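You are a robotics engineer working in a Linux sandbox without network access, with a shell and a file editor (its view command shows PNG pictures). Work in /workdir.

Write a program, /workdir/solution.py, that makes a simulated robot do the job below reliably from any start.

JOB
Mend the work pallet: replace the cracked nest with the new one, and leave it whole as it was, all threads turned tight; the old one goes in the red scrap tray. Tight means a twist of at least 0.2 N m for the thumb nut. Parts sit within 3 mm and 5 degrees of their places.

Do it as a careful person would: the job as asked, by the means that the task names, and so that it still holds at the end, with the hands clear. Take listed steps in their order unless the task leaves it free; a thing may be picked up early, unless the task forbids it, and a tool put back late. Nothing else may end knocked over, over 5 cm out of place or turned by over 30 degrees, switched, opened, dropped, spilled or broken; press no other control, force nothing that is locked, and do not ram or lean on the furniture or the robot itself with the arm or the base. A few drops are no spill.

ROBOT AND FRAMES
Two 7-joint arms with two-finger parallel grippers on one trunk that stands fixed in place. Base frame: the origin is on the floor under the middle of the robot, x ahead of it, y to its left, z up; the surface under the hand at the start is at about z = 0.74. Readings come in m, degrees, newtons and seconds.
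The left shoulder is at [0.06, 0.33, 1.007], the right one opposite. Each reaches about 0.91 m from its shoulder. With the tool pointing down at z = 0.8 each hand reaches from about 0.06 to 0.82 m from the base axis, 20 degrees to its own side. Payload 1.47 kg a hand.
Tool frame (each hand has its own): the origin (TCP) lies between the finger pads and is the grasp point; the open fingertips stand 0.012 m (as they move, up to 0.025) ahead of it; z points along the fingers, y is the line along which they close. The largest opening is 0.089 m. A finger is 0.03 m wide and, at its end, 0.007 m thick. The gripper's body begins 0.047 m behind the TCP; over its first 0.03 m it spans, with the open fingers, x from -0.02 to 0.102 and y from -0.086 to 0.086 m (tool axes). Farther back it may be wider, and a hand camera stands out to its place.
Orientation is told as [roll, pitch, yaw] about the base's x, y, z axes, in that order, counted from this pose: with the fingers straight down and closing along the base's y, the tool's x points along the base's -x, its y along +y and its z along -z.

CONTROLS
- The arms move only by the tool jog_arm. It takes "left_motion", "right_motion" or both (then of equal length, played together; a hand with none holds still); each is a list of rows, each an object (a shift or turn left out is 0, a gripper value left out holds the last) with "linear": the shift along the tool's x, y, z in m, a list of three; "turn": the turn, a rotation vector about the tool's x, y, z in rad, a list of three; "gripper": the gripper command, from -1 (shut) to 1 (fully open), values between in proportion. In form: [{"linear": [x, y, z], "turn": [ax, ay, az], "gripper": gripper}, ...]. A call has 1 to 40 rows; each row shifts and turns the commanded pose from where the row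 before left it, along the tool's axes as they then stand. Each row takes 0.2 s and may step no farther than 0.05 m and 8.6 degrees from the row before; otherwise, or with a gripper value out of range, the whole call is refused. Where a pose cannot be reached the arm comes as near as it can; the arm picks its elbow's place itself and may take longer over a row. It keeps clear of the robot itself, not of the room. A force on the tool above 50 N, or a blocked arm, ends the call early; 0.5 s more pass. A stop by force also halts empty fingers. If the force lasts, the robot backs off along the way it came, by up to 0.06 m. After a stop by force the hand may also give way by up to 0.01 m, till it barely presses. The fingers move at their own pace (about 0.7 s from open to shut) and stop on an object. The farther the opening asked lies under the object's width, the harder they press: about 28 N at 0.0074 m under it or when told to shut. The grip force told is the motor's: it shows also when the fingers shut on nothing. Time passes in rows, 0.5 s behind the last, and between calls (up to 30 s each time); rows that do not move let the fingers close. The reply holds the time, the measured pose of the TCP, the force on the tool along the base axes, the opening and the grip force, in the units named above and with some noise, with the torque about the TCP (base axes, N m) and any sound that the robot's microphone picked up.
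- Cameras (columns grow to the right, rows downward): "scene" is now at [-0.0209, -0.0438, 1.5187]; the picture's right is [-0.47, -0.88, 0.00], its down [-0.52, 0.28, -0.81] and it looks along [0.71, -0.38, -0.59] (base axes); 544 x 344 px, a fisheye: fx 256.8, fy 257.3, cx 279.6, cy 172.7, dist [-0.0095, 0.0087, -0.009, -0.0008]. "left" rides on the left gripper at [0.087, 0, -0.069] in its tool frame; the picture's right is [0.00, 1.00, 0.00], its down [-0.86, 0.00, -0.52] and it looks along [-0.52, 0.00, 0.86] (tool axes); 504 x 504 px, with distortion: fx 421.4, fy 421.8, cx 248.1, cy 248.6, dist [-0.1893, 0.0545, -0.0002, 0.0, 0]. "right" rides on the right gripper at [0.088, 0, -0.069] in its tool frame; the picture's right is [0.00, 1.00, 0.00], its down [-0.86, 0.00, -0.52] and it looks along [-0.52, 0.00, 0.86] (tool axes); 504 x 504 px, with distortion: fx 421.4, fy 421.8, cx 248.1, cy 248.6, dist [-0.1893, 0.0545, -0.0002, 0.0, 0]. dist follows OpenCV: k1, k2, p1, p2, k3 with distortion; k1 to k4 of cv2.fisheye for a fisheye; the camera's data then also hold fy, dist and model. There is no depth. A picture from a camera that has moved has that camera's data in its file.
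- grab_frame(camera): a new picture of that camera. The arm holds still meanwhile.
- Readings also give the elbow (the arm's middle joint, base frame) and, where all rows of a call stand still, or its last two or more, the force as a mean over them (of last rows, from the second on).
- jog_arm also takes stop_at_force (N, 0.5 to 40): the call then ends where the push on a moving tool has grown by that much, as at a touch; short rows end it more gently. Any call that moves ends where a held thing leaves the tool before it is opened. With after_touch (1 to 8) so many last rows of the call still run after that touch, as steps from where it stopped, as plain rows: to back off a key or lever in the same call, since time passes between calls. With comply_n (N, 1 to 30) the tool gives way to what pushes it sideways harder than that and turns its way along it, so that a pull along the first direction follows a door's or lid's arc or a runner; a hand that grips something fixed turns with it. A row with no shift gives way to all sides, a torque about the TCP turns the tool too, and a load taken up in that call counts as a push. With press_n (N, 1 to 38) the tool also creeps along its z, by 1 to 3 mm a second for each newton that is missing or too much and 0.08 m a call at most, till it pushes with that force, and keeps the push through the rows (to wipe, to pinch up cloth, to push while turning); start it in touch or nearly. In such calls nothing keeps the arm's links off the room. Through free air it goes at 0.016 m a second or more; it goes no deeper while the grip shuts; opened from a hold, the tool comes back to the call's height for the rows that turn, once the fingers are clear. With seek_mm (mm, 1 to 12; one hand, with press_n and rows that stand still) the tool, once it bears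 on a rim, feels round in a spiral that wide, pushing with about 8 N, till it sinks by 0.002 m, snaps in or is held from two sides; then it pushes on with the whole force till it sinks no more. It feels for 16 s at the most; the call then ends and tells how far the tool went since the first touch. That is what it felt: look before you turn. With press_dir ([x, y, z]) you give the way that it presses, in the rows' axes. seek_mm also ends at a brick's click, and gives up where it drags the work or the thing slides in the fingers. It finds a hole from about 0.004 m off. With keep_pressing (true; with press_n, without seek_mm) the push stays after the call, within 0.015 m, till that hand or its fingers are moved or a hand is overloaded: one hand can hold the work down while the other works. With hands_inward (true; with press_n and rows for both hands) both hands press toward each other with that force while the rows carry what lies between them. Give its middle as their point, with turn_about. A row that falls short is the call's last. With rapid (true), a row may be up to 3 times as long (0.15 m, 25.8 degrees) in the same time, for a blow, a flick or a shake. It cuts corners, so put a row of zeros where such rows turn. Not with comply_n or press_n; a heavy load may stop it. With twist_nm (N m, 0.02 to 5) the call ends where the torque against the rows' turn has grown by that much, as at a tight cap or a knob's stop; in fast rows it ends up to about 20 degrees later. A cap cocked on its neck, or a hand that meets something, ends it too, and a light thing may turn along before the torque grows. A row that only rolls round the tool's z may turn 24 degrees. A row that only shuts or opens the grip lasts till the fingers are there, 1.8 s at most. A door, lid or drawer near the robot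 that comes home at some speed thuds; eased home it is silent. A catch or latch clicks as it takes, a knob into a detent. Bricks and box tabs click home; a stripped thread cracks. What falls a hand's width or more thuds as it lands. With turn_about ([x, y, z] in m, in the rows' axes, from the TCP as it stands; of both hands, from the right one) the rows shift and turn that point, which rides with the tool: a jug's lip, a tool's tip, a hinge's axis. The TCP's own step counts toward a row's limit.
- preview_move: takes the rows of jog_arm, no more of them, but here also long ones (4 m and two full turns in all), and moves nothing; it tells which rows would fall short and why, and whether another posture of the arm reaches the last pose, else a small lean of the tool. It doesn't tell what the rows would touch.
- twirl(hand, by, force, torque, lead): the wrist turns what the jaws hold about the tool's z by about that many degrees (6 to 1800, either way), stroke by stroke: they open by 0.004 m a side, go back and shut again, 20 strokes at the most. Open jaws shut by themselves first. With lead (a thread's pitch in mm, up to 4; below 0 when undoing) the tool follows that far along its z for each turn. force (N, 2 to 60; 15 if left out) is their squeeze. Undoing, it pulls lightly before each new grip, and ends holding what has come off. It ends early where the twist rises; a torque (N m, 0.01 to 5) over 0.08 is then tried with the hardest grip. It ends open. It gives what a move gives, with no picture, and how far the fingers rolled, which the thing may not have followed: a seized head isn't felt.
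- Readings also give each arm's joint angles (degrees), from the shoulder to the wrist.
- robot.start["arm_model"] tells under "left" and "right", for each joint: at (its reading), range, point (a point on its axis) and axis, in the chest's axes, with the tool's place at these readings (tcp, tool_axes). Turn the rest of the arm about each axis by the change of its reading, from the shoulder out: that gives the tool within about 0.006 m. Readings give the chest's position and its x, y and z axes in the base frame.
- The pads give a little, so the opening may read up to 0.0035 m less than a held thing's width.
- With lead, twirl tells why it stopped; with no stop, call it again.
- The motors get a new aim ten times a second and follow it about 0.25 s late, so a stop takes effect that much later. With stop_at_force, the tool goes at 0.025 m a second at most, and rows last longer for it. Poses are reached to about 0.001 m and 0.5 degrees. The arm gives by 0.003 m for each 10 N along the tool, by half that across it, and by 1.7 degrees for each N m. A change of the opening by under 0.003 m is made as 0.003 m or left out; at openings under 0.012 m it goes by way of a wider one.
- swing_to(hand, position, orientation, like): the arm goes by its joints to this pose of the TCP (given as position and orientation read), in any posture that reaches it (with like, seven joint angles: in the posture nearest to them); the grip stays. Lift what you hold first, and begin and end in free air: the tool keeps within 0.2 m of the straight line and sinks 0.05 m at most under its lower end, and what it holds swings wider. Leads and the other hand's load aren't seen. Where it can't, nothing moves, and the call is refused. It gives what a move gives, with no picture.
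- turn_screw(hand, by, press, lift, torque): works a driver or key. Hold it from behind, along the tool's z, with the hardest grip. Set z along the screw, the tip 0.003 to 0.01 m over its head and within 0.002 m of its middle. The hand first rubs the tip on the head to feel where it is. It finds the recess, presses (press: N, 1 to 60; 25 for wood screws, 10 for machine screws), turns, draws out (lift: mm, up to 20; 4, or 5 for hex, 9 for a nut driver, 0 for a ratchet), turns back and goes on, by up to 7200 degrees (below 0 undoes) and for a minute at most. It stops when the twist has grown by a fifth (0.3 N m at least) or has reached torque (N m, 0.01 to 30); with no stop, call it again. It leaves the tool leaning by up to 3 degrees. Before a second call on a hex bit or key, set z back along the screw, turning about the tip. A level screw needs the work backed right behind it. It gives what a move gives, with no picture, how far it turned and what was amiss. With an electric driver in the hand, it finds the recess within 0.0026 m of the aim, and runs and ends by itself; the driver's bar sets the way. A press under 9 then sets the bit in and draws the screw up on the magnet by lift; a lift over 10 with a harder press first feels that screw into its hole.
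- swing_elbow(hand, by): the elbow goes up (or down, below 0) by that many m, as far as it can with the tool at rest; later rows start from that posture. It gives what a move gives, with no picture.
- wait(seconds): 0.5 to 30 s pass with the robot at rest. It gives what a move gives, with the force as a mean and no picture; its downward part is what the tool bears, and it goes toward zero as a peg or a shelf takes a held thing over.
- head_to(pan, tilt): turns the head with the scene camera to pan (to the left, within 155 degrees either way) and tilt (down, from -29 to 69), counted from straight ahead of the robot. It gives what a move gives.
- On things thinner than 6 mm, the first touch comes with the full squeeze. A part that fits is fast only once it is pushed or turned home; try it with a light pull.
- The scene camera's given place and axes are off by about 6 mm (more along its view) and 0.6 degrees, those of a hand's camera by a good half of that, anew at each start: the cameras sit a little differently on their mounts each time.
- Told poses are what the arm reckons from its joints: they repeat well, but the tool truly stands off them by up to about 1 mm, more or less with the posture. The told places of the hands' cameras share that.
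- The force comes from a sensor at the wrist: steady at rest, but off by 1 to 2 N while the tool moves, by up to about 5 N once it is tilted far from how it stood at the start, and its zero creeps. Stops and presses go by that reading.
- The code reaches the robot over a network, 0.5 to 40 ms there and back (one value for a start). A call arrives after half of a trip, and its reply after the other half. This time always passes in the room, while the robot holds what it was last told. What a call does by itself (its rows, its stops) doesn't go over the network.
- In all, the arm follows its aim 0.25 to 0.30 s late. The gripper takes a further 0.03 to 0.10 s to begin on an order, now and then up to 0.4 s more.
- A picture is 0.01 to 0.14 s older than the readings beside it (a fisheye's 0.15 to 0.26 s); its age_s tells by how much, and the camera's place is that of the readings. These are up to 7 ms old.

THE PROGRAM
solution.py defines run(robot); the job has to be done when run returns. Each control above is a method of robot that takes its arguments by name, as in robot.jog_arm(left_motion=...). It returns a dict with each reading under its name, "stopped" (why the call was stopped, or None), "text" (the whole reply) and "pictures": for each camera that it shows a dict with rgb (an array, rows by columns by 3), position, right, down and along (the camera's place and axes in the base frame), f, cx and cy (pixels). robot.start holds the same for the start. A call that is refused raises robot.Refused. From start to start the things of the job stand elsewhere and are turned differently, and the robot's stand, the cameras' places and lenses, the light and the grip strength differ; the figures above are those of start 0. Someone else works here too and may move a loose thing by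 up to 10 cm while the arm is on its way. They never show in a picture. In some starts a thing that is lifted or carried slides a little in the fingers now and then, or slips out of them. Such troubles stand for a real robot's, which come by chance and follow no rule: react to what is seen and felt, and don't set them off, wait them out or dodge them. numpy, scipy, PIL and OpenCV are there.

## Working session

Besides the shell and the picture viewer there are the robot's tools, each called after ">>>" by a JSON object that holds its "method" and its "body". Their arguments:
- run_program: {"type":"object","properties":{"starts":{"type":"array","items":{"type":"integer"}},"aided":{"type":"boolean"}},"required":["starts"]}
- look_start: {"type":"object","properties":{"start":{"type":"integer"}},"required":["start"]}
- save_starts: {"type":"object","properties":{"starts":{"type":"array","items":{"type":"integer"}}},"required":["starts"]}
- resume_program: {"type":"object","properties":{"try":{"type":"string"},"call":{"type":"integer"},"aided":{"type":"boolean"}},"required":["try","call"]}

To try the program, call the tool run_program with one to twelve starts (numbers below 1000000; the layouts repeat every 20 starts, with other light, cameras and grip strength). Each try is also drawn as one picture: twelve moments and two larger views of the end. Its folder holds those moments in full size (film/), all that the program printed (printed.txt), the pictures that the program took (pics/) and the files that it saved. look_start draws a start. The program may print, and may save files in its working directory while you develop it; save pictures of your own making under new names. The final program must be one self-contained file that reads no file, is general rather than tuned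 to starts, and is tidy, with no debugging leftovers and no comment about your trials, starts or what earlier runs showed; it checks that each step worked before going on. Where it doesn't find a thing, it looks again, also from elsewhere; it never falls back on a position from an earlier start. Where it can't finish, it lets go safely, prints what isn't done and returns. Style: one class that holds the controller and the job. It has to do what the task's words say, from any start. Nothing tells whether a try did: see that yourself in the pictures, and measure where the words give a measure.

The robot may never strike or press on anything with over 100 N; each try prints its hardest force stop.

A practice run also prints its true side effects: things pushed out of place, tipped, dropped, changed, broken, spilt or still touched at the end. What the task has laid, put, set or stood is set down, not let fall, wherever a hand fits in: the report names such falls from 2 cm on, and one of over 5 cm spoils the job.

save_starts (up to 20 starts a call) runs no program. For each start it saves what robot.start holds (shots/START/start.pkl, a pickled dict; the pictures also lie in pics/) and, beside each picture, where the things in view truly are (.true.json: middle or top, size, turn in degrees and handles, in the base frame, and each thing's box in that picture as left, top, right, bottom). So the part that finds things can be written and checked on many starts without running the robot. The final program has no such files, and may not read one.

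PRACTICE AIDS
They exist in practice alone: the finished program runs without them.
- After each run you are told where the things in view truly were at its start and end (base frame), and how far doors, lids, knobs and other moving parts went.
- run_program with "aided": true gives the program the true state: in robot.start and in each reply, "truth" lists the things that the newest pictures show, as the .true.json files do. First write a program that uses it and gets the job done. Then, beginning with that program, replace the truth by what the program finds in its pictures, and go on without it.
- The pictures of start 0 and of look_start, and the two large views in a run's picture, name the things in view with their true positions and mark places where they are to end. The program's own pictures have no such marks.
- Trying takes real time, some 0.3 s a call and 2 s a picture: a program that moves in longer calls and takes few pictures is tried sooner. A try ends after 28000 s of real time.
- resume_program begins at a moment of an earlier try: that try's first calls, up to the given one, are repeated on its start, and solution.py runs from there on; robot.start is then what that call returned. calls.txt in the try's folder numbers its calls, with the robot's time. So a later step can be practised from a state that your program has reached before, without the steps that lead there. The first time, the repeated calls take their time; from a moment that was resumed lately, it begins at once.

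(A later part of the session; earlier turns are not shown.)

View /workdir/pics/scenes.png

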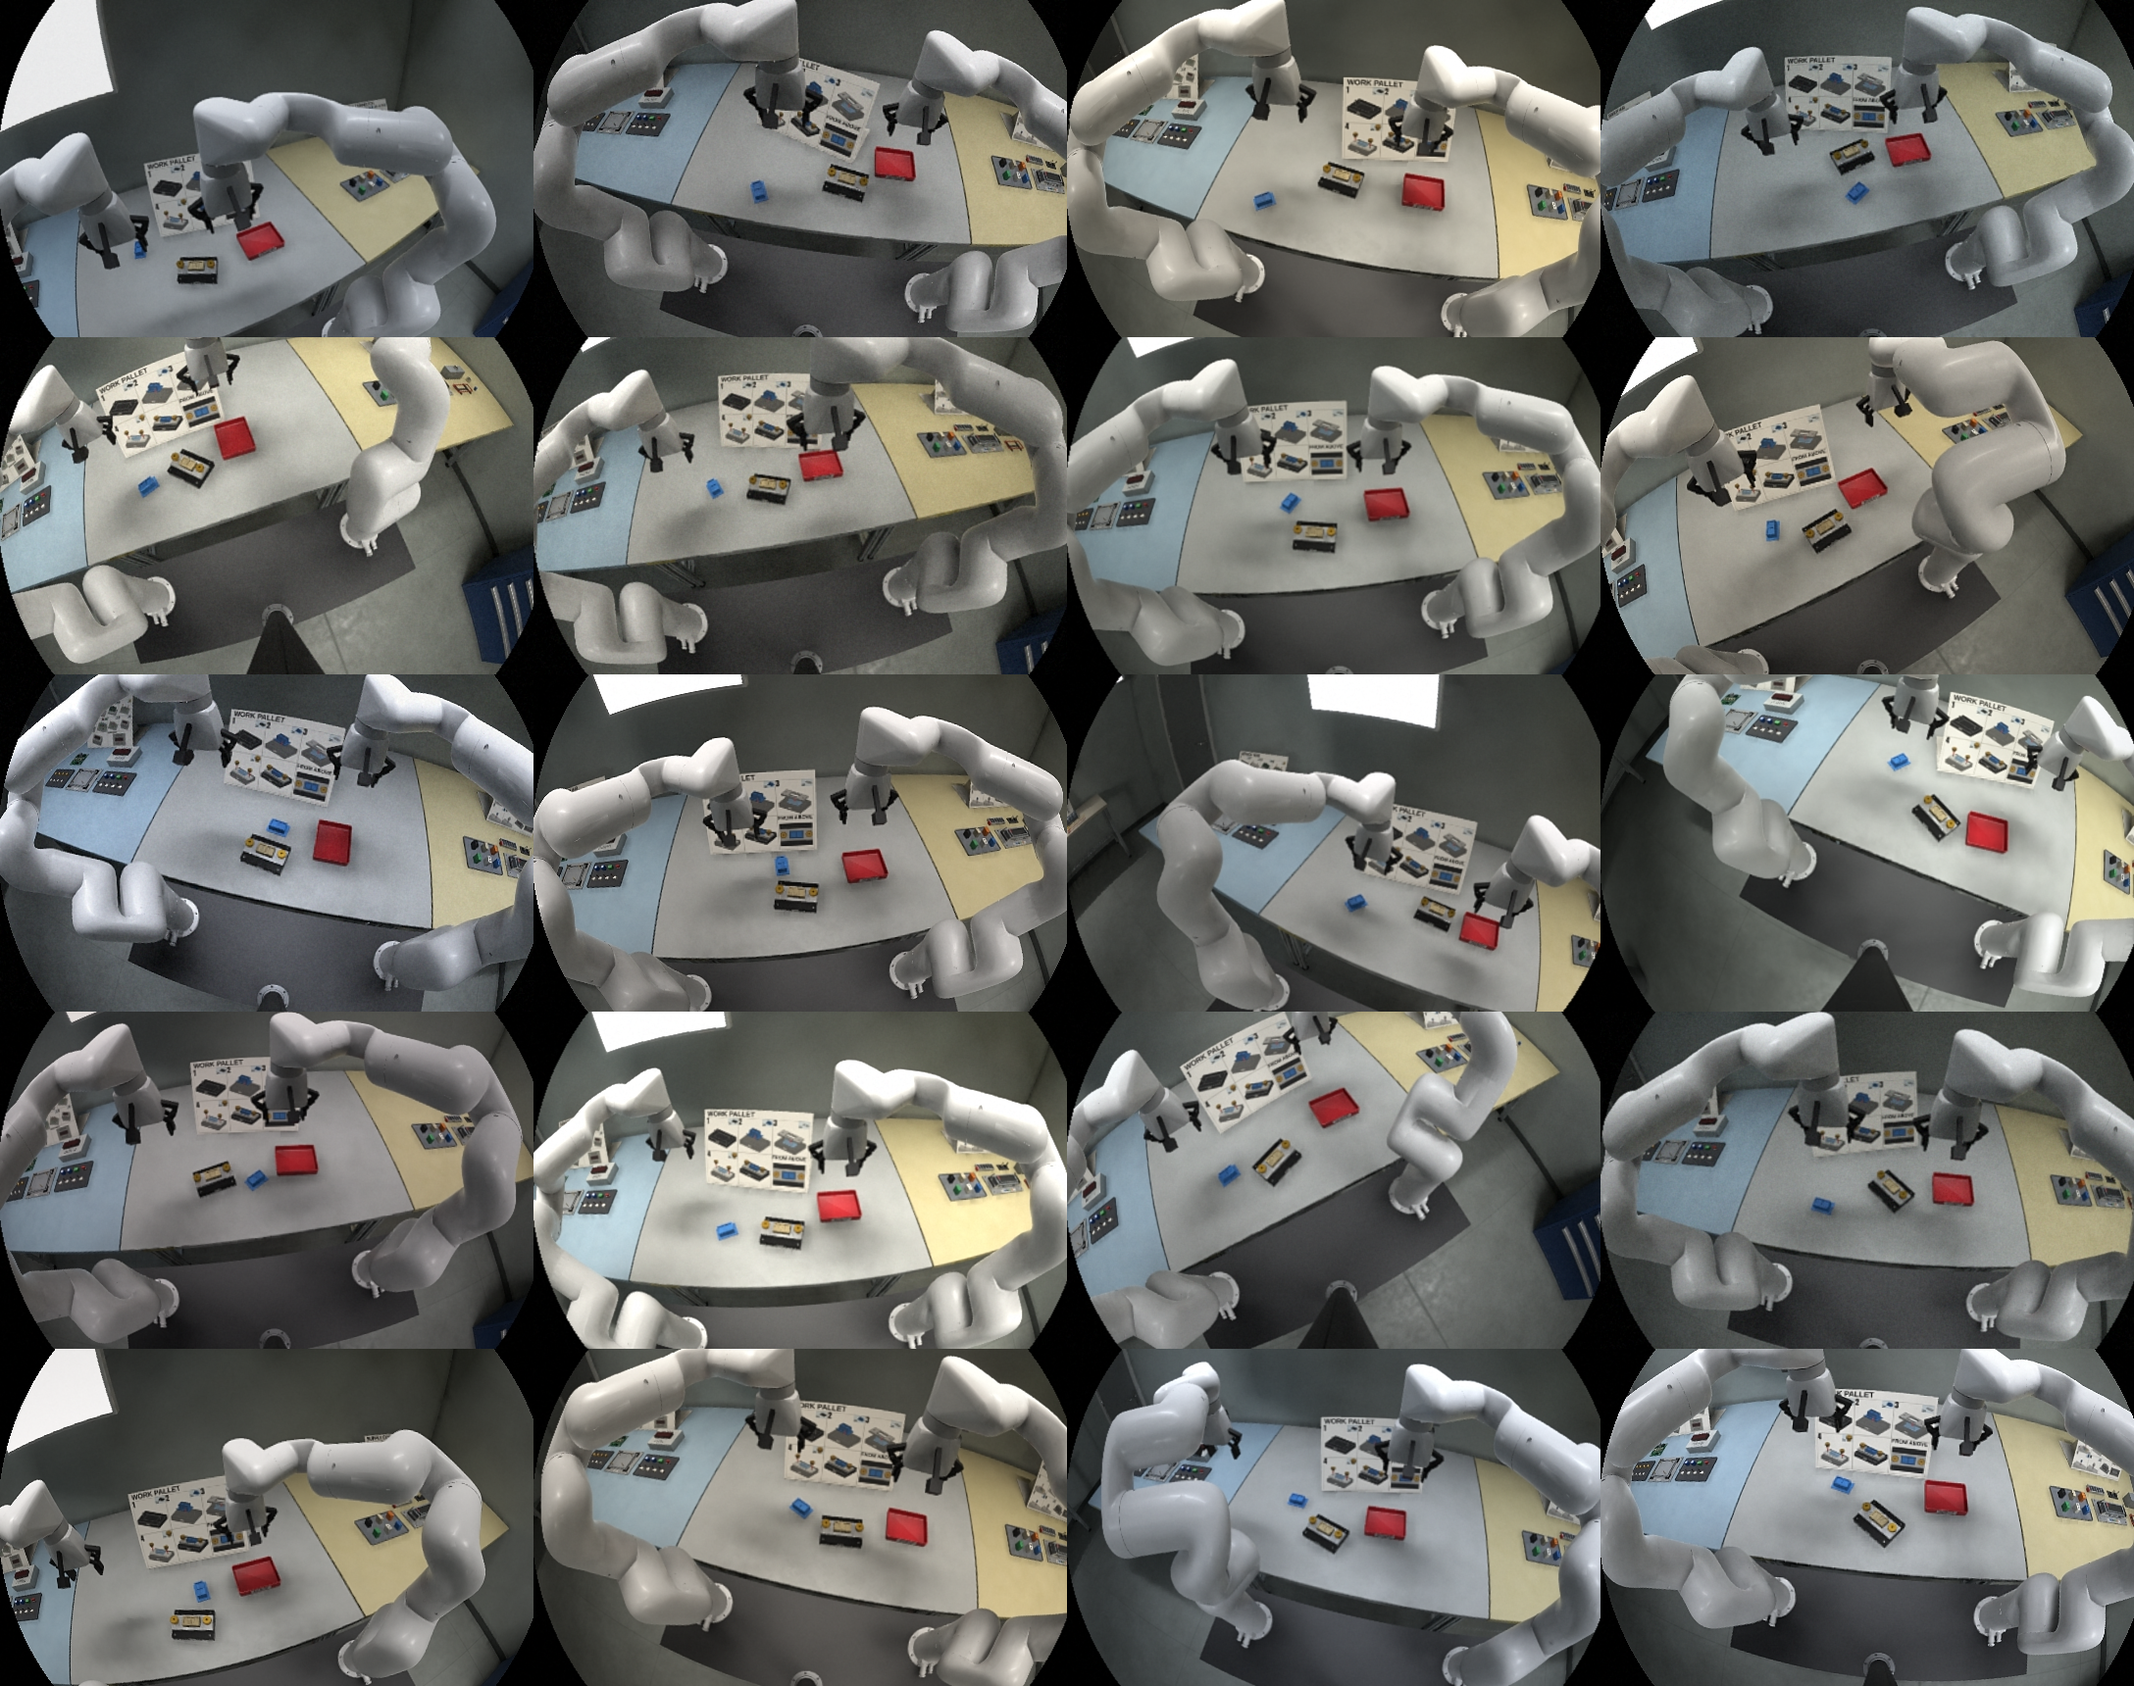

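View /workdir/pics/lefts.png

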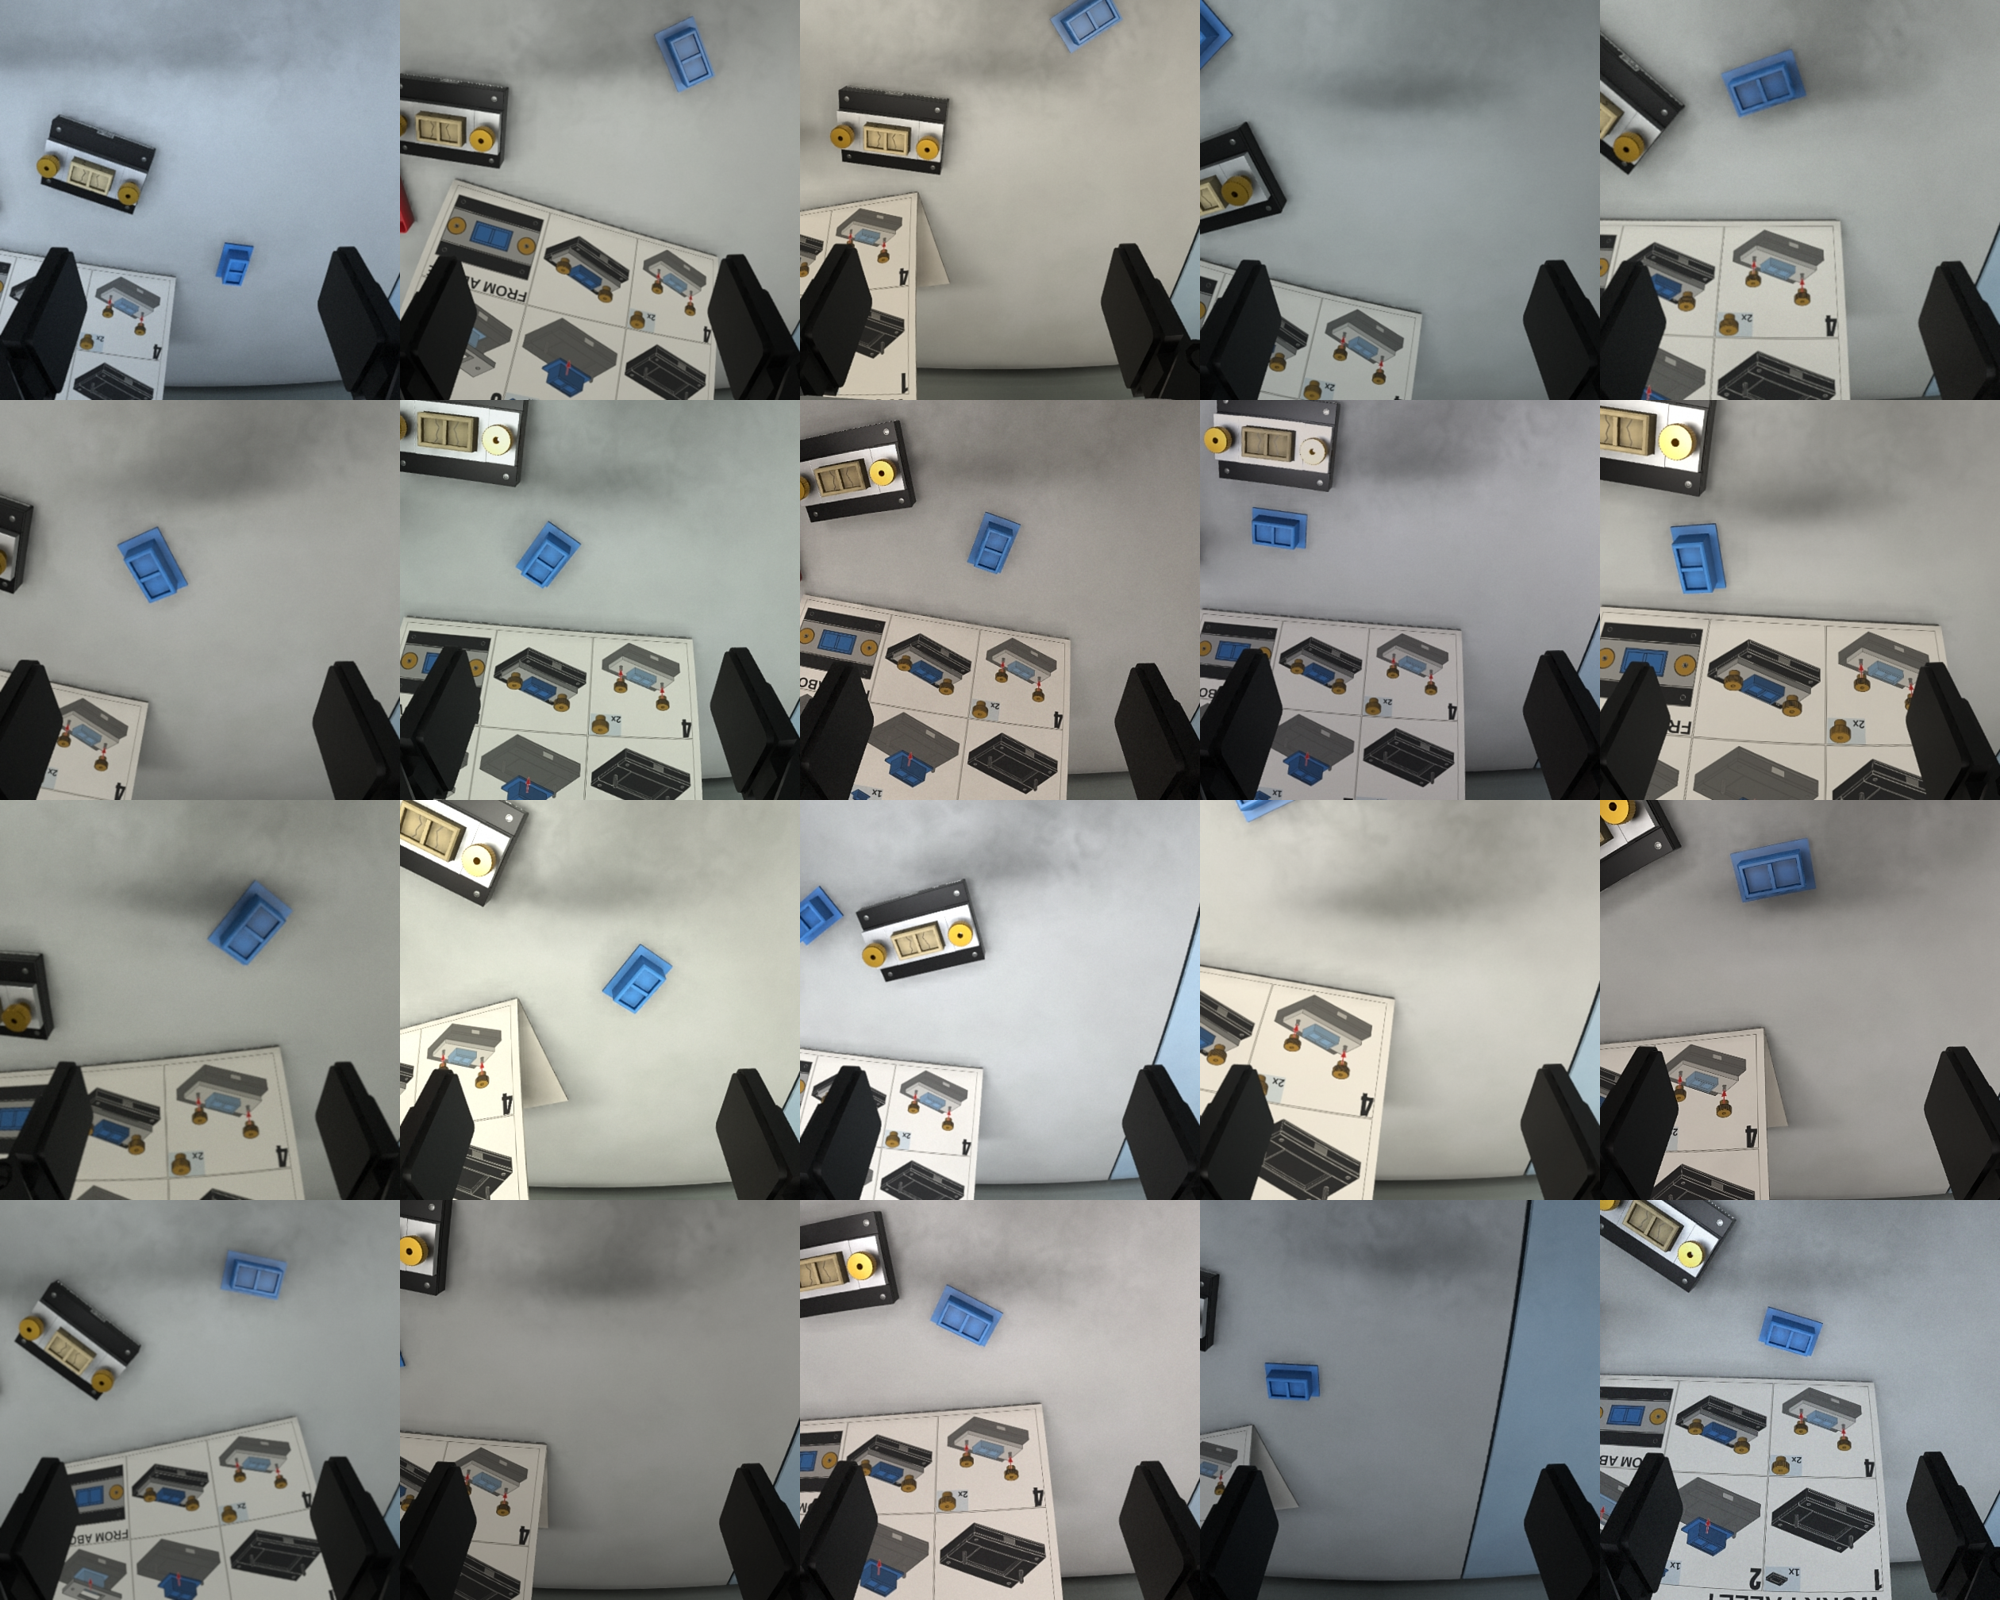

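```bash
cd /workdir && cat > dev/base.py <<'E'
import numpy as np, cv2, pickle, json
from scipy.spatial.transform import Rotation as Rot
R0=np.diag([-1.,1.,-1.])
def ori(yaw=0,pitch=0,roll=0):
    return Rot.from_euler('xyz',[roll,pitch,yaw],degrees=True).as_matrix()@R0
class B:
    def __init__(s,robot):
        s.r=robot; s.last=robot.start; s.n=0; s.truth=robot.start.get('truth'); s.log=[]
    def upd(s,rep):
        s.last={**s.last,**rep}
        if rep.get('truth'): s.truth=rep['truth']
        return rep
    def pose(s,h):
        o=s.last[h+'_orientation']
        return np.array(s.last[h+'_position'],float), ori(o[2],o[1],o[0])
    def st(s,h,tag=''):
        L=s.last
        print(tag,'t',L['clock'],'p',L[h+'_position'],'o',L[h+'_orientation'],'F',L[h+'_contact_force'],'M',L[h+'_moment'],'w',L[h+'_gripper_width'],'g',L[h+'_finger_force'],'stop',L.get('stopped'),L.get('sound',''))
    def jog(s,h,rows,**k):
        return s.upd(s.r.jog_arm(**{h+'_motion':rows},**k))
    def move(s,h,p,R=None,grip=None,step=0.04,still=0,**k):
        p0,Ra=s.pose(h)
        if R is None: R=Ra
        p=np.array(p,float)
        rv=Rot.from_matrix(Ra.T@R).as_rotvec()
        n=max(1,int(np.ceil(max(np.linalg.norm(p-p0)/step,np.degrees(np.linalg.norm(rv))/8))))
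        rows=[]
        for i in range(n):
            Ri=Ra@Rot.from_rotvec(rv*i/n).as_matrix()
            row={'linear':(Ri.T@(p-p0)/n).tolist(),'turn':(rv/n).tolist()}
            if grip is not None: row['gripper']=grip
            rows.append(row)
        rows+=[{}]*still
        for i in range(0,len(rows),40):
            rep=s.jog(h,rows[i:i+40],**k)
            if rep['stopped']: break
        return rep
    def gw(s,w): return float(np.clip(2*w/0.089-1,-1,1))
    def grip(s,h,w,n=1): return s.jog(h,[{'gripper':s.gw(w)}]*n)
    def pic(s,c,name):
        rep=s.upd(s.r.grab_frame(camera=c))
        pickle.dump(rep,open(name+'.pkl','wb'))
        cv2.imwrite(name+'.png',rep['pictures'][c]['rgb'][...,::-1])
        return rep
    def thing(s,name):
        t=s.truth
        if isinstance(t,dict): t=t['things']
        return [o for o in t if name in o['name'] and 'centre' in o]
E
cat > dev/e1.py <<'E'
def run(robot):
    b=B(robot); h='left'
    print(robot.start['truth'])
    pal=b.thing('number four')[0]; c=np.array(pal['centre']); yaw=pal['yaw']+90
    nn=b.thing('new nest')[0]
    rep=b.move('right',[0.3,-0.35,1.05]); print(rep['text']); print(rep.keys(), rep['pictures'].keys())
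    def look(t,d,yaw,pitch,name):
        R=ori(yaw,pitch); al=R@np.array([-0.52,0,0.855]); cam=np.array(t)-al*d
        p=cam-R@np.array([0.087,0,-0.069])
        b.move(h,p,R); b.st(h,name); print(p, b.last['left_joint angles'])
        rep=b.pic(h,name)
        return rep
    t=[c[0],c[1],0.78]
    rep=look(t,0.22,yaw,0,'a0'); print(rep['text'], rep.keys())
    look(t,0.16,yaw,0,'a1')
    look(t,0.17,yaw,31,'a2')
    look(t,0.19,yaw,-25,'a3')
    look(t,0.22,yaw,0,'a4')
    look(t,0.17,yaw-90,0,'a5')
    look(t,0.19,yaw-90,-25,'a6')
    look(t,0.25,yaw-90,0,'a7')
    look(nn['centre'],0.25,0,0,'b0')
    look(nn['centre'],0.16,0,0,'b1')
    look(nn['centre'],0.17,0,31,'b2')
    look(nn['centre'],0.19,0,-25,'b3')
    look(nn['centre'],0.3,0,0,'b4')
    lf=b.thing('leaflet')[0]
    look(lf['centre'],0.42,lf['yaw']+90,-25,'c0')
E
cat dev/base.py dev/e1.py > solution.py
```

```text
(no output)
```

>>> {"method": "run_program", "body": {"starts": [13], "aided": true}}

```text
start 13: the program ran to its end; ended at 26 s after 29 calls; force stops 0; side effects: none; picture: runs/002_start13/film.png
truly, at the start (base frame, m): number four pallet middle [0.414, 0.028, 0.763], turned -102.0 degrees; new nest middle [0.434, 0.225, 0.755], turned 109.0 degrees; clamp frame middle [0.414, 0.028, 0.77], turned -102.0 degrees; thumb nut middle [0.425, 0.08, 0.787], turned -102.0 degrees; thumb nut middle [0.402, -0.025, 0.787], turned -102.0 degrees; cracked nest middle [0.414, 0.028, 0.775], turned -102.0 degrees; red scrap tray top [0.51, -0.18, 0.744], turned -90.0 degrees; red scrap tray middle [0.51, -0.18, 0.755], turned -90.0 degrees; pallet leaflet middle [0.721, 0.114, 0.873], turned -101.0 degrees
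truly, at the end (base frame, m): number four pallet middle [0.414, 0.028, 0.763], turned -102.0 degrees; new nest middle [0.434, 0.225, 0.755], turned 109.0 degrees; clamp frame middle [0.414, 0.028, 0.77], turned -102.0 degrees; thumb nut middle [0.425, 0.08, 0.787], turned -102.0 degrees; thumb nut middle [0.402, -0.025, 0.787], turned -102.0 degrees; cracked nest middle [0.414, 0.028, 0.775], turned -102.0 degrees; red scrap tray top [0.51, -0.18, 0.744], turned -90.0 degrees; pallet leaflet middle [0.721, 0.114, 0.873], turned -101.0 degrees; red scrap tray middle [0.51, -0.18, 0.755], turned -90.0 degrees
.6, 55.9, -121.1]
a2 t 6.9 p [0.4517, 0.0189, 0.8459] o [0.0, 31.1, -12.1] F [0.0, 0.2, 0.3] M [-0.06, -0.02, 0.02] w 0.0889 g 0.0 stop None 
[0.45129004 0.02007376 0.84616578] [171.2, -57.7, -115.8, 83.4, -30.1, 93.6, -134.0]
a3 t 9.2 p [0.364, 0.0386, 0.8602] o [0.0, -25.0, -12.0] F [0.3, -0.1, -0.2] M [0.03, 0.03, -0.01] w 0.0889 g 0.1 stop None 
[0.36490862 0.03843469 0.85970757] [113.8, -19.3, -68.0, 148.7, -66.2, 33.8, -92.8]
a4 t 10.5 p [0.3869, 0.0334, 0.899] o [-0.3, 0.2, -12.1] F [0.0, -0.1, 0.0] M [0.02, 0.0, -0.01] w 0.0889 g 0.1 stop None 
[0.38719876 0.03369678 0.8991    ] [134.8, -28.4, -86.7, 127.5, -33.2, 59.0, -124.9]
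a5 t 13.4 p [0.4107, 0.0328, 0.862] o [-0.2, 0.3, -86.5] F [0.5, 0.4, 0.0] M [-0.04, 0.09, 0.0] w 0.0889 g 0.1 stop None 
[0.41429108 0.02936941 0.85635   ] [151.5, -98.6, -70.1, 120.4, -87.2, 111.7, -175.5]
a6 t 14.1 p [0.4107, 0.0327, 0.8617] o [-0.2, 0.4, -86.3] F [0.1, 0.2, -0.3] M [-0.02, 0.03, -0.01] w 0.0889 g 0.1 stop None 
[0.42443469 0.07709138 0.85970757] [151.6, -98.5, -70.2, 120.3, -87.1, 111.7, -175.3]
a7 t 14.9 p [0.4099, 0.0341, 0.8649] o [-0.2, 0.3, -86.3] F [0.3, 0.0, -0.3] M [0.0, 0.04, 0.0] w 0.0889 g 0.0 stop None 
[0.4229402  0.07006035 0.92475   ] [154.4, -105.7, -65.4, 120.5, -91.6, 119.1, -175.2]
b0 t 17.6 p [0.3909, 0.2248, 0.8993] o [-0.1, -0.3, -0.2] F [0.1, -0.1, -0.1] M [0.01, 0.01, 0.0] w 0.0889 g 0.0 stop None 
[0.391   0.225   0.89975] [115.0, -98.7, -62.6, 139.8, -74.3, 113.9, -104.2]
b1 t 18.8 p [0.4386, 0.2258, 0.8232] o [0.4, 0.4, 0.1] F [-0.1, 0.2, -0.2] M [-0.02, -0.02, 0.0] w 0.0889 g 0.0 stop None 
[0.4378 0.225  0.8228] [113.0, -94.7, -78.0, 136.0, -84.4, 102.2, -110.8]
b2 t 20.1 p [0.4726, 0.2248, 0.8217] o [-0.3, 30.8, -0.1] F [0.4, 0.2, 0.0] M [-0.04, 0.04, 0.0] w 0.0889 g 0.0 stop None 
[0.47212312 0.225      0.82116578] [132.5, -92.0, -81.9, 99.7, -63.9, 115.7, -120.0]
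b3 t 22.0 p [0.3834, 0.2252, 0.8346] o [-0.1, -24.9, 0.0] F [-0.3, -0.2, -0.4] M [0.05, -0.08, 0.01] w 0.0889 g 0.0 stop None 
[0.38381189 0.225      0.83470757] [94.1, -96.7, -78.5, 166.0, -105.0, 94.3, -102.7]
b4 t 23.4 p [0.3647, 0.2247, 0.9421] o [-0.1, -0.4, -0.2] F [0.1, 0.0, -0.3] M [0.01, 0.01, -0.01] w 0.0889 g 0.0 stop None 
[0.365  0.225  0.9425] [111.4, -89.0, -56.9, 140.4, -63.2, 109.4, -103.4]
c0 t 25.7 p [0.4848, 0.1608, 1.0784] o [0.2, -24.7, -10.6] F [0.4, -0.4, -0.6] M [0.06, 0.0, 0.0] w 0.0889 g 0.1 stop None 
[0.48375013 0.1601167  1.08038785] [125.6, -76.4, -49.9, 122.3, -78.2, 103.8, -117.8]
```

```bash
cd /workdir && ls runs/002_start13 runs/002_start13/pics | head -70; head -c 5000 runs/002_start13/printed.txt; cat > dev/mont.py <<'E'
import sys
from PIL import Image, ImageDraw
out=sys.argv[1]; cols=int(sys.argv[2]); fs=sys.argv[3:]
ims=[Image.open(f).convert('RGB') for f in fs]
w=max(i.width for i in ims); h=max(i.height for i in ims)
W=Image.new('RGB',(w*cols,h*((len(ims)+cols-1)//cols)))
for k,(i,f) in enumerate(zip(ims,fs)):
    ImageDraw.Draw(i).text((3,3),'/'.join(f.split('/')[-2:]),fill=(255,0,0))
    W.paste(i,((k%cols)*w,(k//cols)*h))
W.save(out)
E
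cd runs/002_start13; python3 ../../dev/mont.py ../../pics/m.png 4 a0.png a1.png a2.png a3.png a5.png b0.png b1.png b2.png b3.png c0.png
```

```text
runs/002_start13:
a0.pkl
a0.png
a1.pkl
a1.png
a2.pkl
a2.png
a3.pkl
a3.png
a4.pkl
a4.png
a5.pkl
a5.png
a6.pkl
a6.png
a7.pkl
a7.png
b0.pkl
b0.png
b1.pkl
b1.png
b2.pkl
b2.png
b3.pkl
b3.png
b4.pkl
b4.png
c0.pkl
c0.png
calls.txt
film
film.png
pics
printed.txt
solution.py

runs/002_start13/pics:
000_left.json
000_left.png
000_right.json
000_right.png
000_scene.json
000_scene.png
003_left.json
003_left.png
006_left.json
006_left.png
008_left.json
008_left.png
010_left.json
010_left.png
012_left.json
012_left.png
015_left.json
015_left.png
017_left.json
017_left.png
019_left.json
019_left.png
021_left.json
021_left.png
024_left.json
024_left.png
026_left.json
026_left.png
028_left.json
028_left.png
030_left.json
030_left.png
033_left.json
[{'name': 'number four pallet', 'centre': [0.414, 0.028, 0.763], 'size': [0.138, 0.1, 0.047], 'yaw': -102.0, 'tilt': 0, 'foot_top_z': [0.74, 0.787]}, {'name': 'new nest', 'centre': [0.434, 0.225, 0.755], 'size': [0.074, 0.048, 0.031], 'yaw': 109.0, 'tilt': 0, 'foot_top_z': [0.74, 0.771]}, {'name': 'clamp frame', 'centre': [0.414, 0.028, 0.77], 'size': [0.136, 0.052, 0.01], 'yaw': -102.0, 'tilt': 0, 'foot_top_z': [0.765, 0.775]}, {'name': 'thumb nut', 'centre': [0.425, 0.08, 0.787], 'size': [0.028, 0.028, 0.024], 'yaw': -102.0, 'tilt': 0, 'foot_top_z': [0.775, 0.799]}, {'name': 'thumb nut', 'centre': [0.402, -0.025, 0.787], 'size': [0.028, 0.028, 0.024], 'yaw': -102.0, 'tilt': 0, 'foot_top_z': [0.775, 0.799]}, {'name': 'cracked nest', 'centre': [0.414, 0.028, 0.775], 'size': [0.074, 0.048, 0.031], 'yaw': -102.0, 'tilt': 0, 'foot_top_z': [0.76, 0.791]}, {'name': 'red scrap tray', 'top': [0.51, -0.18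, 0.744], 'size': [0.142, 0.112], 'yaw': -90.0}, {'name': 'red scrap tray', 'centre': [0.51, -0.18, 0.755], 'size': [0.15, 0.12, 0.03], 'yaw': -90.0, 'tilt': 0, 'foot_top_z': [0.74, 0.77]}, {'name': 'pallet leaflet', 'centre': [0.721, 0.114, 0.873], 'size': [0.42, 0.193, 0.265], 'yaw': -101.0, 'tilt': 0, 'foot_top_z': [0.74, 1.005]}]
clock: 1.9
left_position: [0.5456, 0.3416, 1.0164]
left_orientation: [-0.1, 0.0, 0.2]
left_contact_force: [0.2, 0.1, -0.1]
left_moment: [-0.01, 0.04, 0.0]
left_gripper_width: 0.0889
left_finger_force: 0.1
left_joint angles: [103.2, -43.2, -80.0, 104.0, -42.4, 86.5, -149.8]
left_elbow: [0.1548, 0.507, 1.2269]
right_position: [0.2994, -0.3499, 1.0494]
right_orientation: [0.0, -0.2, 0.1]
right_contact_force: [-0.2, 0.0, -0.3]
right_moment: [0.0, -0.03, -0.01]
right_gripper_width: 0.0889
right_finger_force: 0.1
right_joint angles: [56.4, -64.7, -33.1, 139.3, -30.1, 99.6, -144.8]
right_elbow: [-0.0521, -0.5511, 1.1719]
right joints allow a turn about the tool's z of: [360.0, -90.0]
chest position: [0.0001, -0.0002, 1.0069]
chest axes: [[1.0, -0.0001, 0.0], [0.0001, 1.0, 0.0], [0.0, 0.0, 1.0]]
head pan, tilt: [-5.8, 48.5]
dict_keys(['stopped', 'text', 'clock', 'left_position', 'left_orientation', 'left_contact_force', 'left_moment', 'left_gripper_width', 'left_finger_force', 'left_joint angles', 'left_elbow', 'right_position', 'right_orientation', 'right_contact_force', 'right_moment', 'right_gripper_width', 'right_finger_force', 'right_joint angles', 'right_elbow', "right joints allow a turn about the tool's z of", 'chest position', 'chest axes', 'head pan, tilt', 'truth', 'pictures']) dict_keys([])
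a0 t 4.5 p [0.3875, 0.0336, 0.8982] o [0.5, 0.1, -11.7] F [-0.1, 0.2, -0.2] M [-0.04, -0.02, -0.01] w 0.0889 g 0.1 stop None 
[0.38719876 0.03369678 0.8991    ] [136.3, -32.5, -86.6, 126.7, -37.9, 61.9, -121.0]
taken dict_keys(['stopped', 'text', 'taken', 'truth', 'pictures'])
a1 t 5.5 p [0.4171, 0.0271, 0.8484] o [-0.4, -0.2, -12.3] F [0.2, 0.1, -0.4] M [-0.01, 0.03, 0.0] w 0.0889 g 0.1 stop None 
[0.41771696 0.02720994 0.8478    ] [147.7, -36.0, -101.7, 124.3, -43.6, 55.9, -121.1]
a2 t 6.9 p [0.4517, 0.0189, 0.8459] o [0.0, 31.1, -12.1] F [0.0, 0.2, 0.3] M [-0.06, -0.02, 0.02] w 0.0889 g 0.0 stop None 
[0.45129004 0.02007376 0.84616578] [171.2, -57.7, -115.8, 83.4, -30.1, 93.6, -134.0]
a3 t 9.2 p [0.364, 0.0386, 0.8602] o [0.0, -25.0, -12.0] F [0.3, -0.1, -0.2] M [0.03, 0.03, -0.01] w 0.0889 g 0.1 stop None 
[0.36490862 0.03843469 0.85970757] [113.8, -19.3, -68.0, 148.7, -66.2, 33.8, -92.8]
a4 t 10.5 p [0.3869, 0.0334, 0.899] o [-0.3, 0.2, -12.1] F [0.0, -0.1, 0.0] M [0.02, 0.0, -0.01] w 0.0889 g 0.1 stop None 
[0.38719876 0.03369678 0.8991    ] [134.8, -28.4, -86.7, 127.5, -33.2, 59.0, -124.9]
a5 t 13.4 p [0.4107, 0.0328, 0.862] o [-0.2, 0.3, -86.5] F [0.5, 0.4, 0.0] M [-0.04, 0.09, 0.0] w 0.0889 g 0.1 stop None 
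[0.41429108 0.02936941 0.85635   ] [151.5, -98.6, -70.1, 120.4, -87.2, 111.7, -175.5]
a6 t 14.1 p [0.4107, 0.0327, 0.8617] o [-0.2, 0.4, -86.3] F [0.1, 0.2, -0.3] M [-0.02, 0.03, -0.01] w 0.0889 g 0.1 stop None 
[0.42443469 0.07709138 0.85970757] [151.6, -98.5, -70.2, 120.3, -87.1, 111.7, -175.3]
a7 t 14.9 p [0.4099, 0.0341, 0.8649] o [-0.2, 0.3, -86.3] F [0.3, 0.0, -0.3] M [0.0, 0.04, 0.0] w 0.0889 g 0.0 stop None 
[0.4229402  0.07006035 0.92475   ] [154.4, -105.7, -65.4, 120.5, -91.6, 119.1, -175.2]
b0 t 17.6 p [0.3909, 0.2248, 0.8993] o [-0.1, -0.3, -0.2] F [0.1, -0.1, -0.1] M [0.01, 0.01, 0.0] w 0.0889 g 0.0 stop None 
[0.391   0.225   0.89975] [115.0, -98.7, -62.6, 139.8, -74.3, 113.9, -104.2]
b1 t 18.8 p [0.4386, 0.2258, 0.8232] o [0.4, 0.4, 0.1] F [-0.1, 0.2, -0.2] M [-0.02, -0.02, 0.0] w 0.0889 g 0.0 stop None 
[0.4378 0.225  0.8228] [113.0, -94.7, -78.0, 136.0, -84.4, 102.2, -110.8]
b2 t 20.1 p [0.4726, 0.2248, 0.8217] o [-0.3, 30.8, -0.1] F [0.4, 0.2, 0.0] M [-0.04, 0.04, 0.0] w 0.0889 g 0.0 stop None 
[0.47212312 0.225      0.82116578] [132.5, -92.0, -81.9, 99.7, -63.9, 115.7, -120.0]
b3 t 22.0 p [0.3834, 0.2252, 0.8346] o [-0.1, -24.9, 0.0] F [-0.3, -0.2, -0.4] M [0.05, -
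```

View /workdir/pics/m.png

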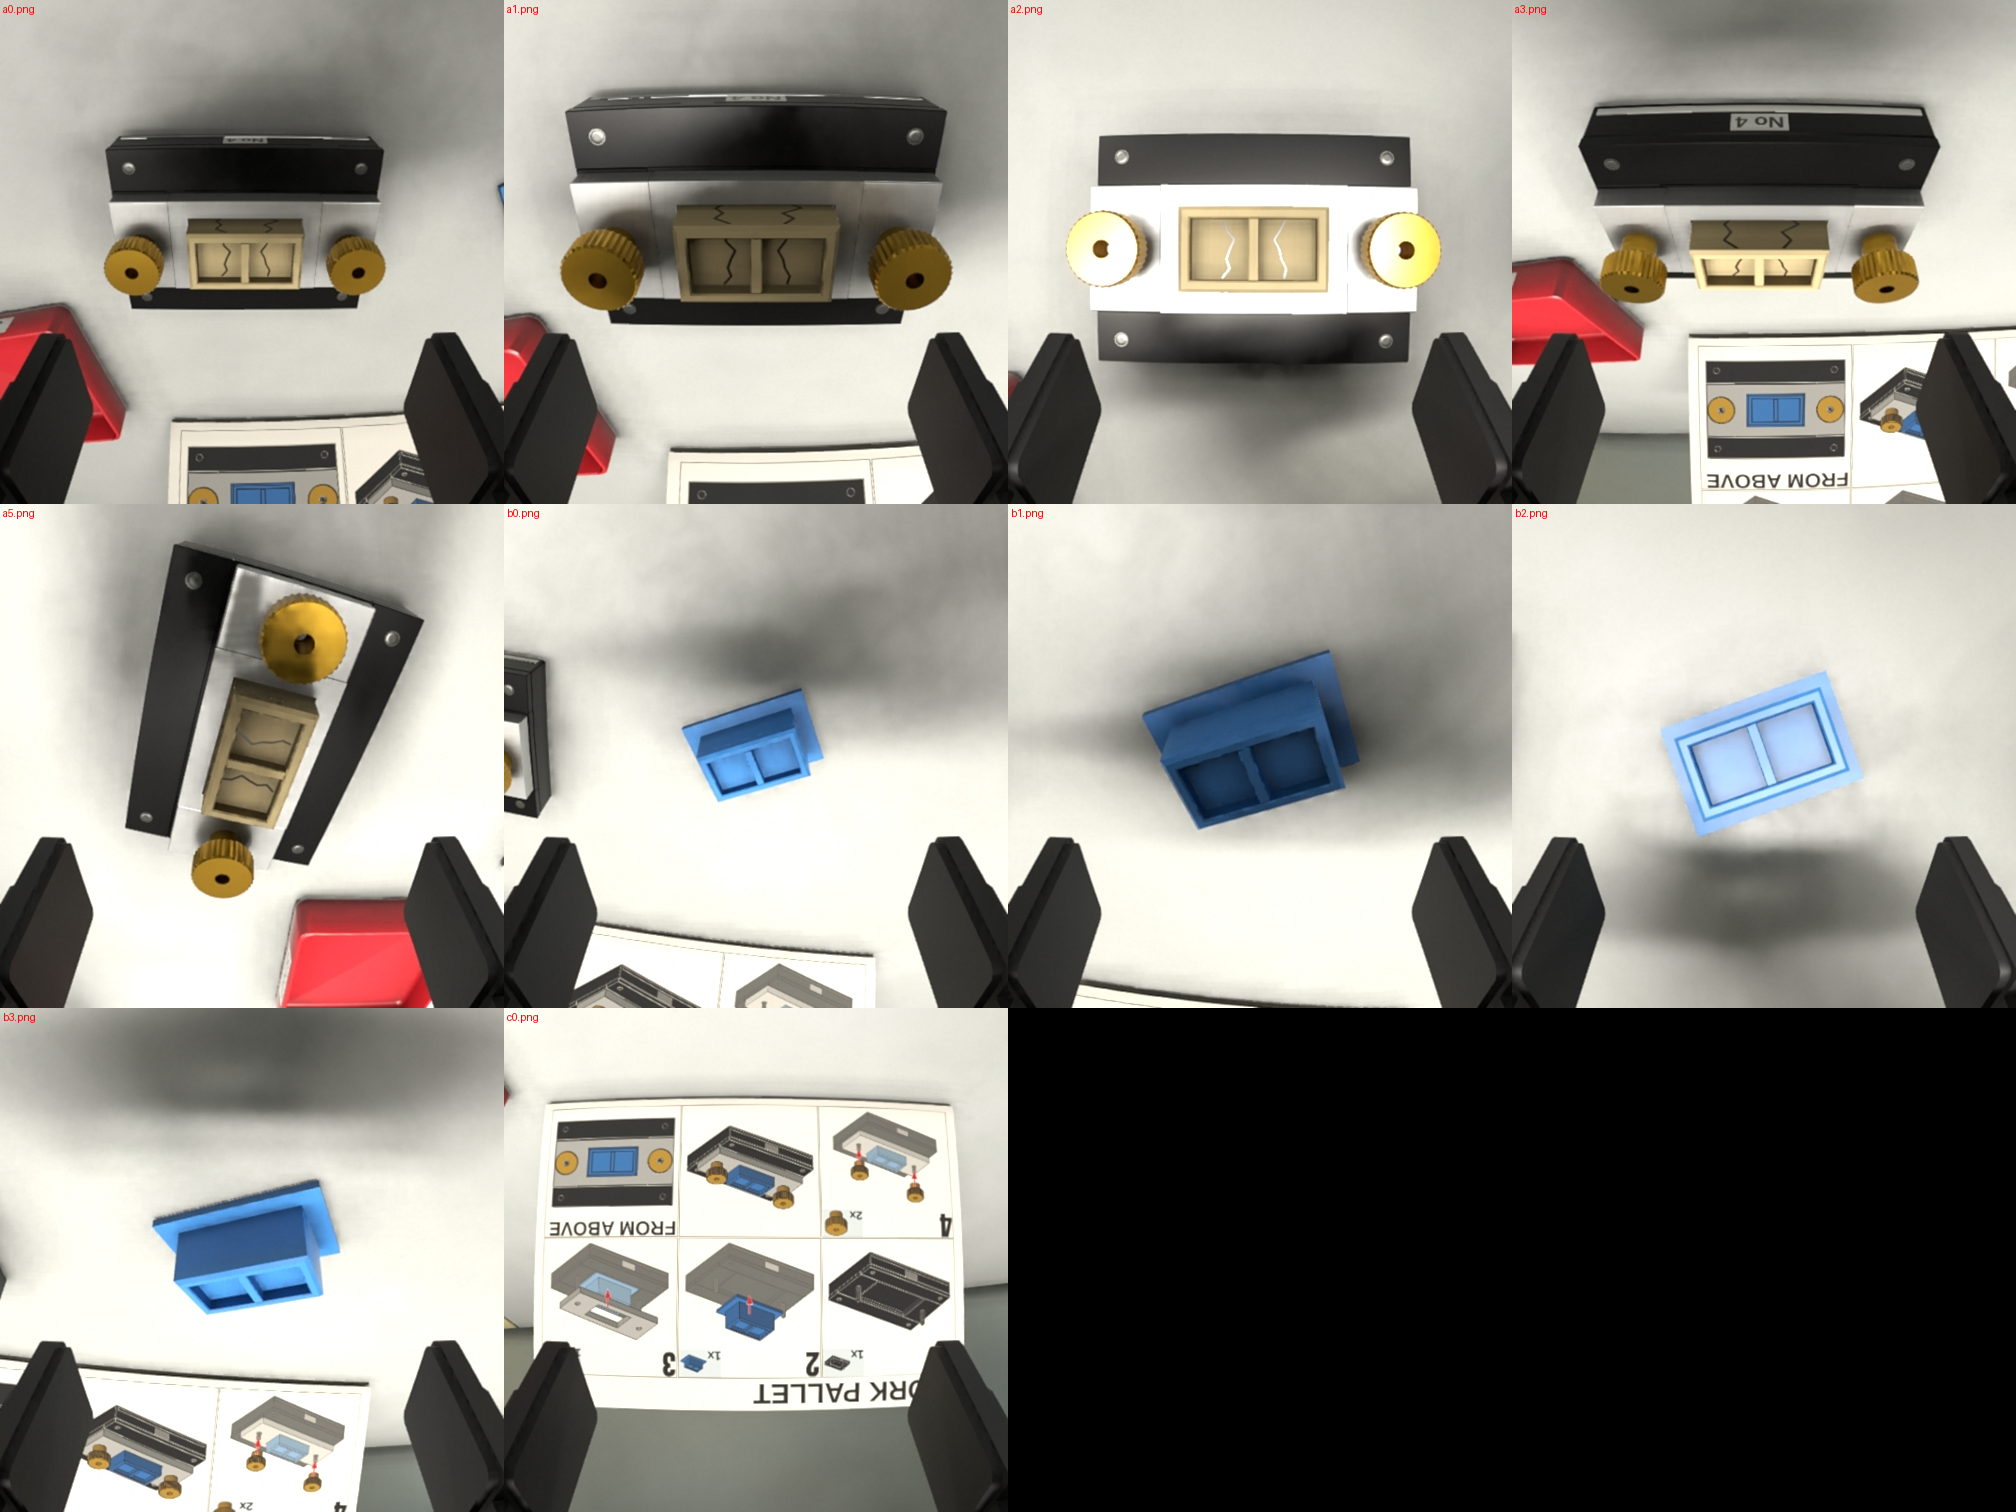

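```bash
cd /workdir && python3 -c "
from PIL import Image
i=Image.open('runs/002_start13/c0.png').rotate(180).crop((30,90,490,420)); i.resize((i.width*3,i.height*3),Image.LANCZOS).save('pics/m.png')"; cat runs/002_start13/calls.txt | head -8
```

```text
1 1.9 s jog_arm
2 4.5 s jog_arm
3 4.5 s grab_frame
4 5.5 s jog_arm
5 5.5 s grab_frame
6 6.9 s jog_arm
7 6.9 s grab_frame
8 9.2 s jog_arm
```

View /workdir/pics/m.png

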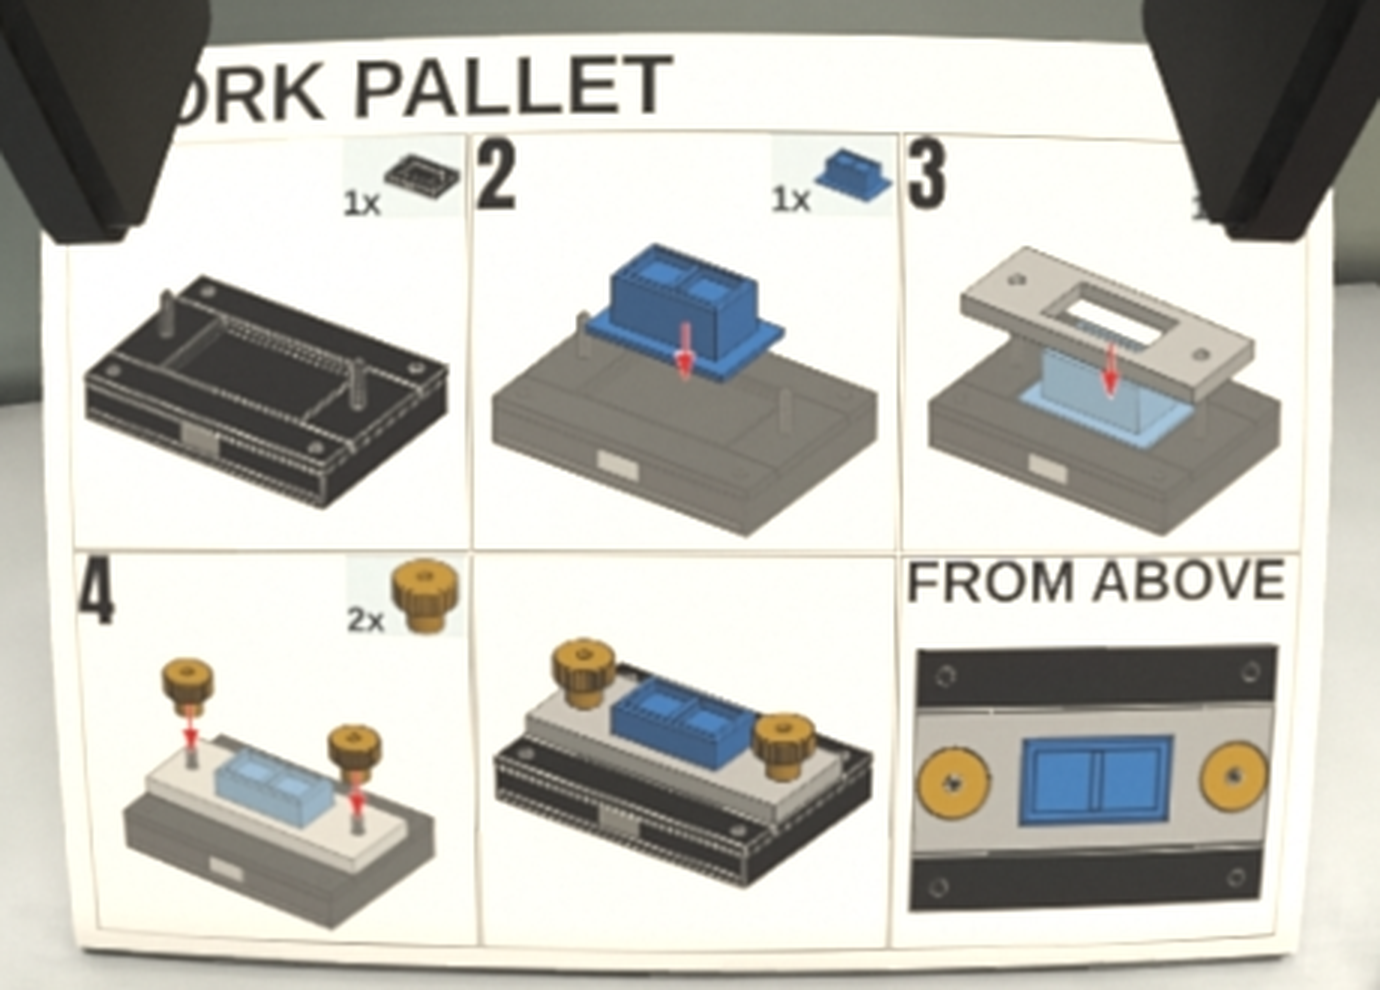

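```bash
cd /workdir && cat > dev/e2.py <<'E'
def run(robot):
    b=B(robot); h='left'
    pal=b.thing('number four')[0]; c=np.array(pal['centre']); yaw=pal['yaw']+180
    nuts=b.thing('thumb nut')
    rep=b.move('right',[0.3,-0.35,1.05])
    R=ori(yaw)
    b.move(h,[0.33,0.33,0.9],R); b.st(h); print(b.last['text'])
    for w in [0.089,0.07,0.052,0.036,0.028,0.0]:
        b.move(h,[0.33,0.33,0.772],R,grip=b.gw(w),still=4); b.st(h,'above')
        b.pic(h,f'f{int(w*1000)}')
        b.move(h,[0.33,0.33,0.745],R,step=0.001,stop_at_force=3); b.st(h,'touch')
        b.upd(robot.wait(seconds=0.5)); b.st(h,'  wait')
        b.move(h,[0.33,0.33,0.772],R)
    print(b.last['text'])
    b.move(h,[0.33,0.33,0.88],R,grip=b.gw(0.04))
    n=nuts[0]['centre']
    b.move(h,[n[0],n[1],0.88],R,still=1); b.pic(h,'n0')
    b.move(h,[n[0],n[1],0.817],R,still=1); b.pic(h,'n1'); b.st(h)
    for k in range(4):
        rep=b.upd(robot.twirl(hand=h,by=-360,force=15,torque=1.0,lead=-1.0)); print(rep['text']); print([k for k in rep])
        b.pic(h,f't{k}'); print(b.thing('thumb'),b.thing('number'))
        if b.last[h+'_finger_force']>3: break
E
cat dev/base.py dev/e2.py > solution.py
```

```text
(no output)
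```

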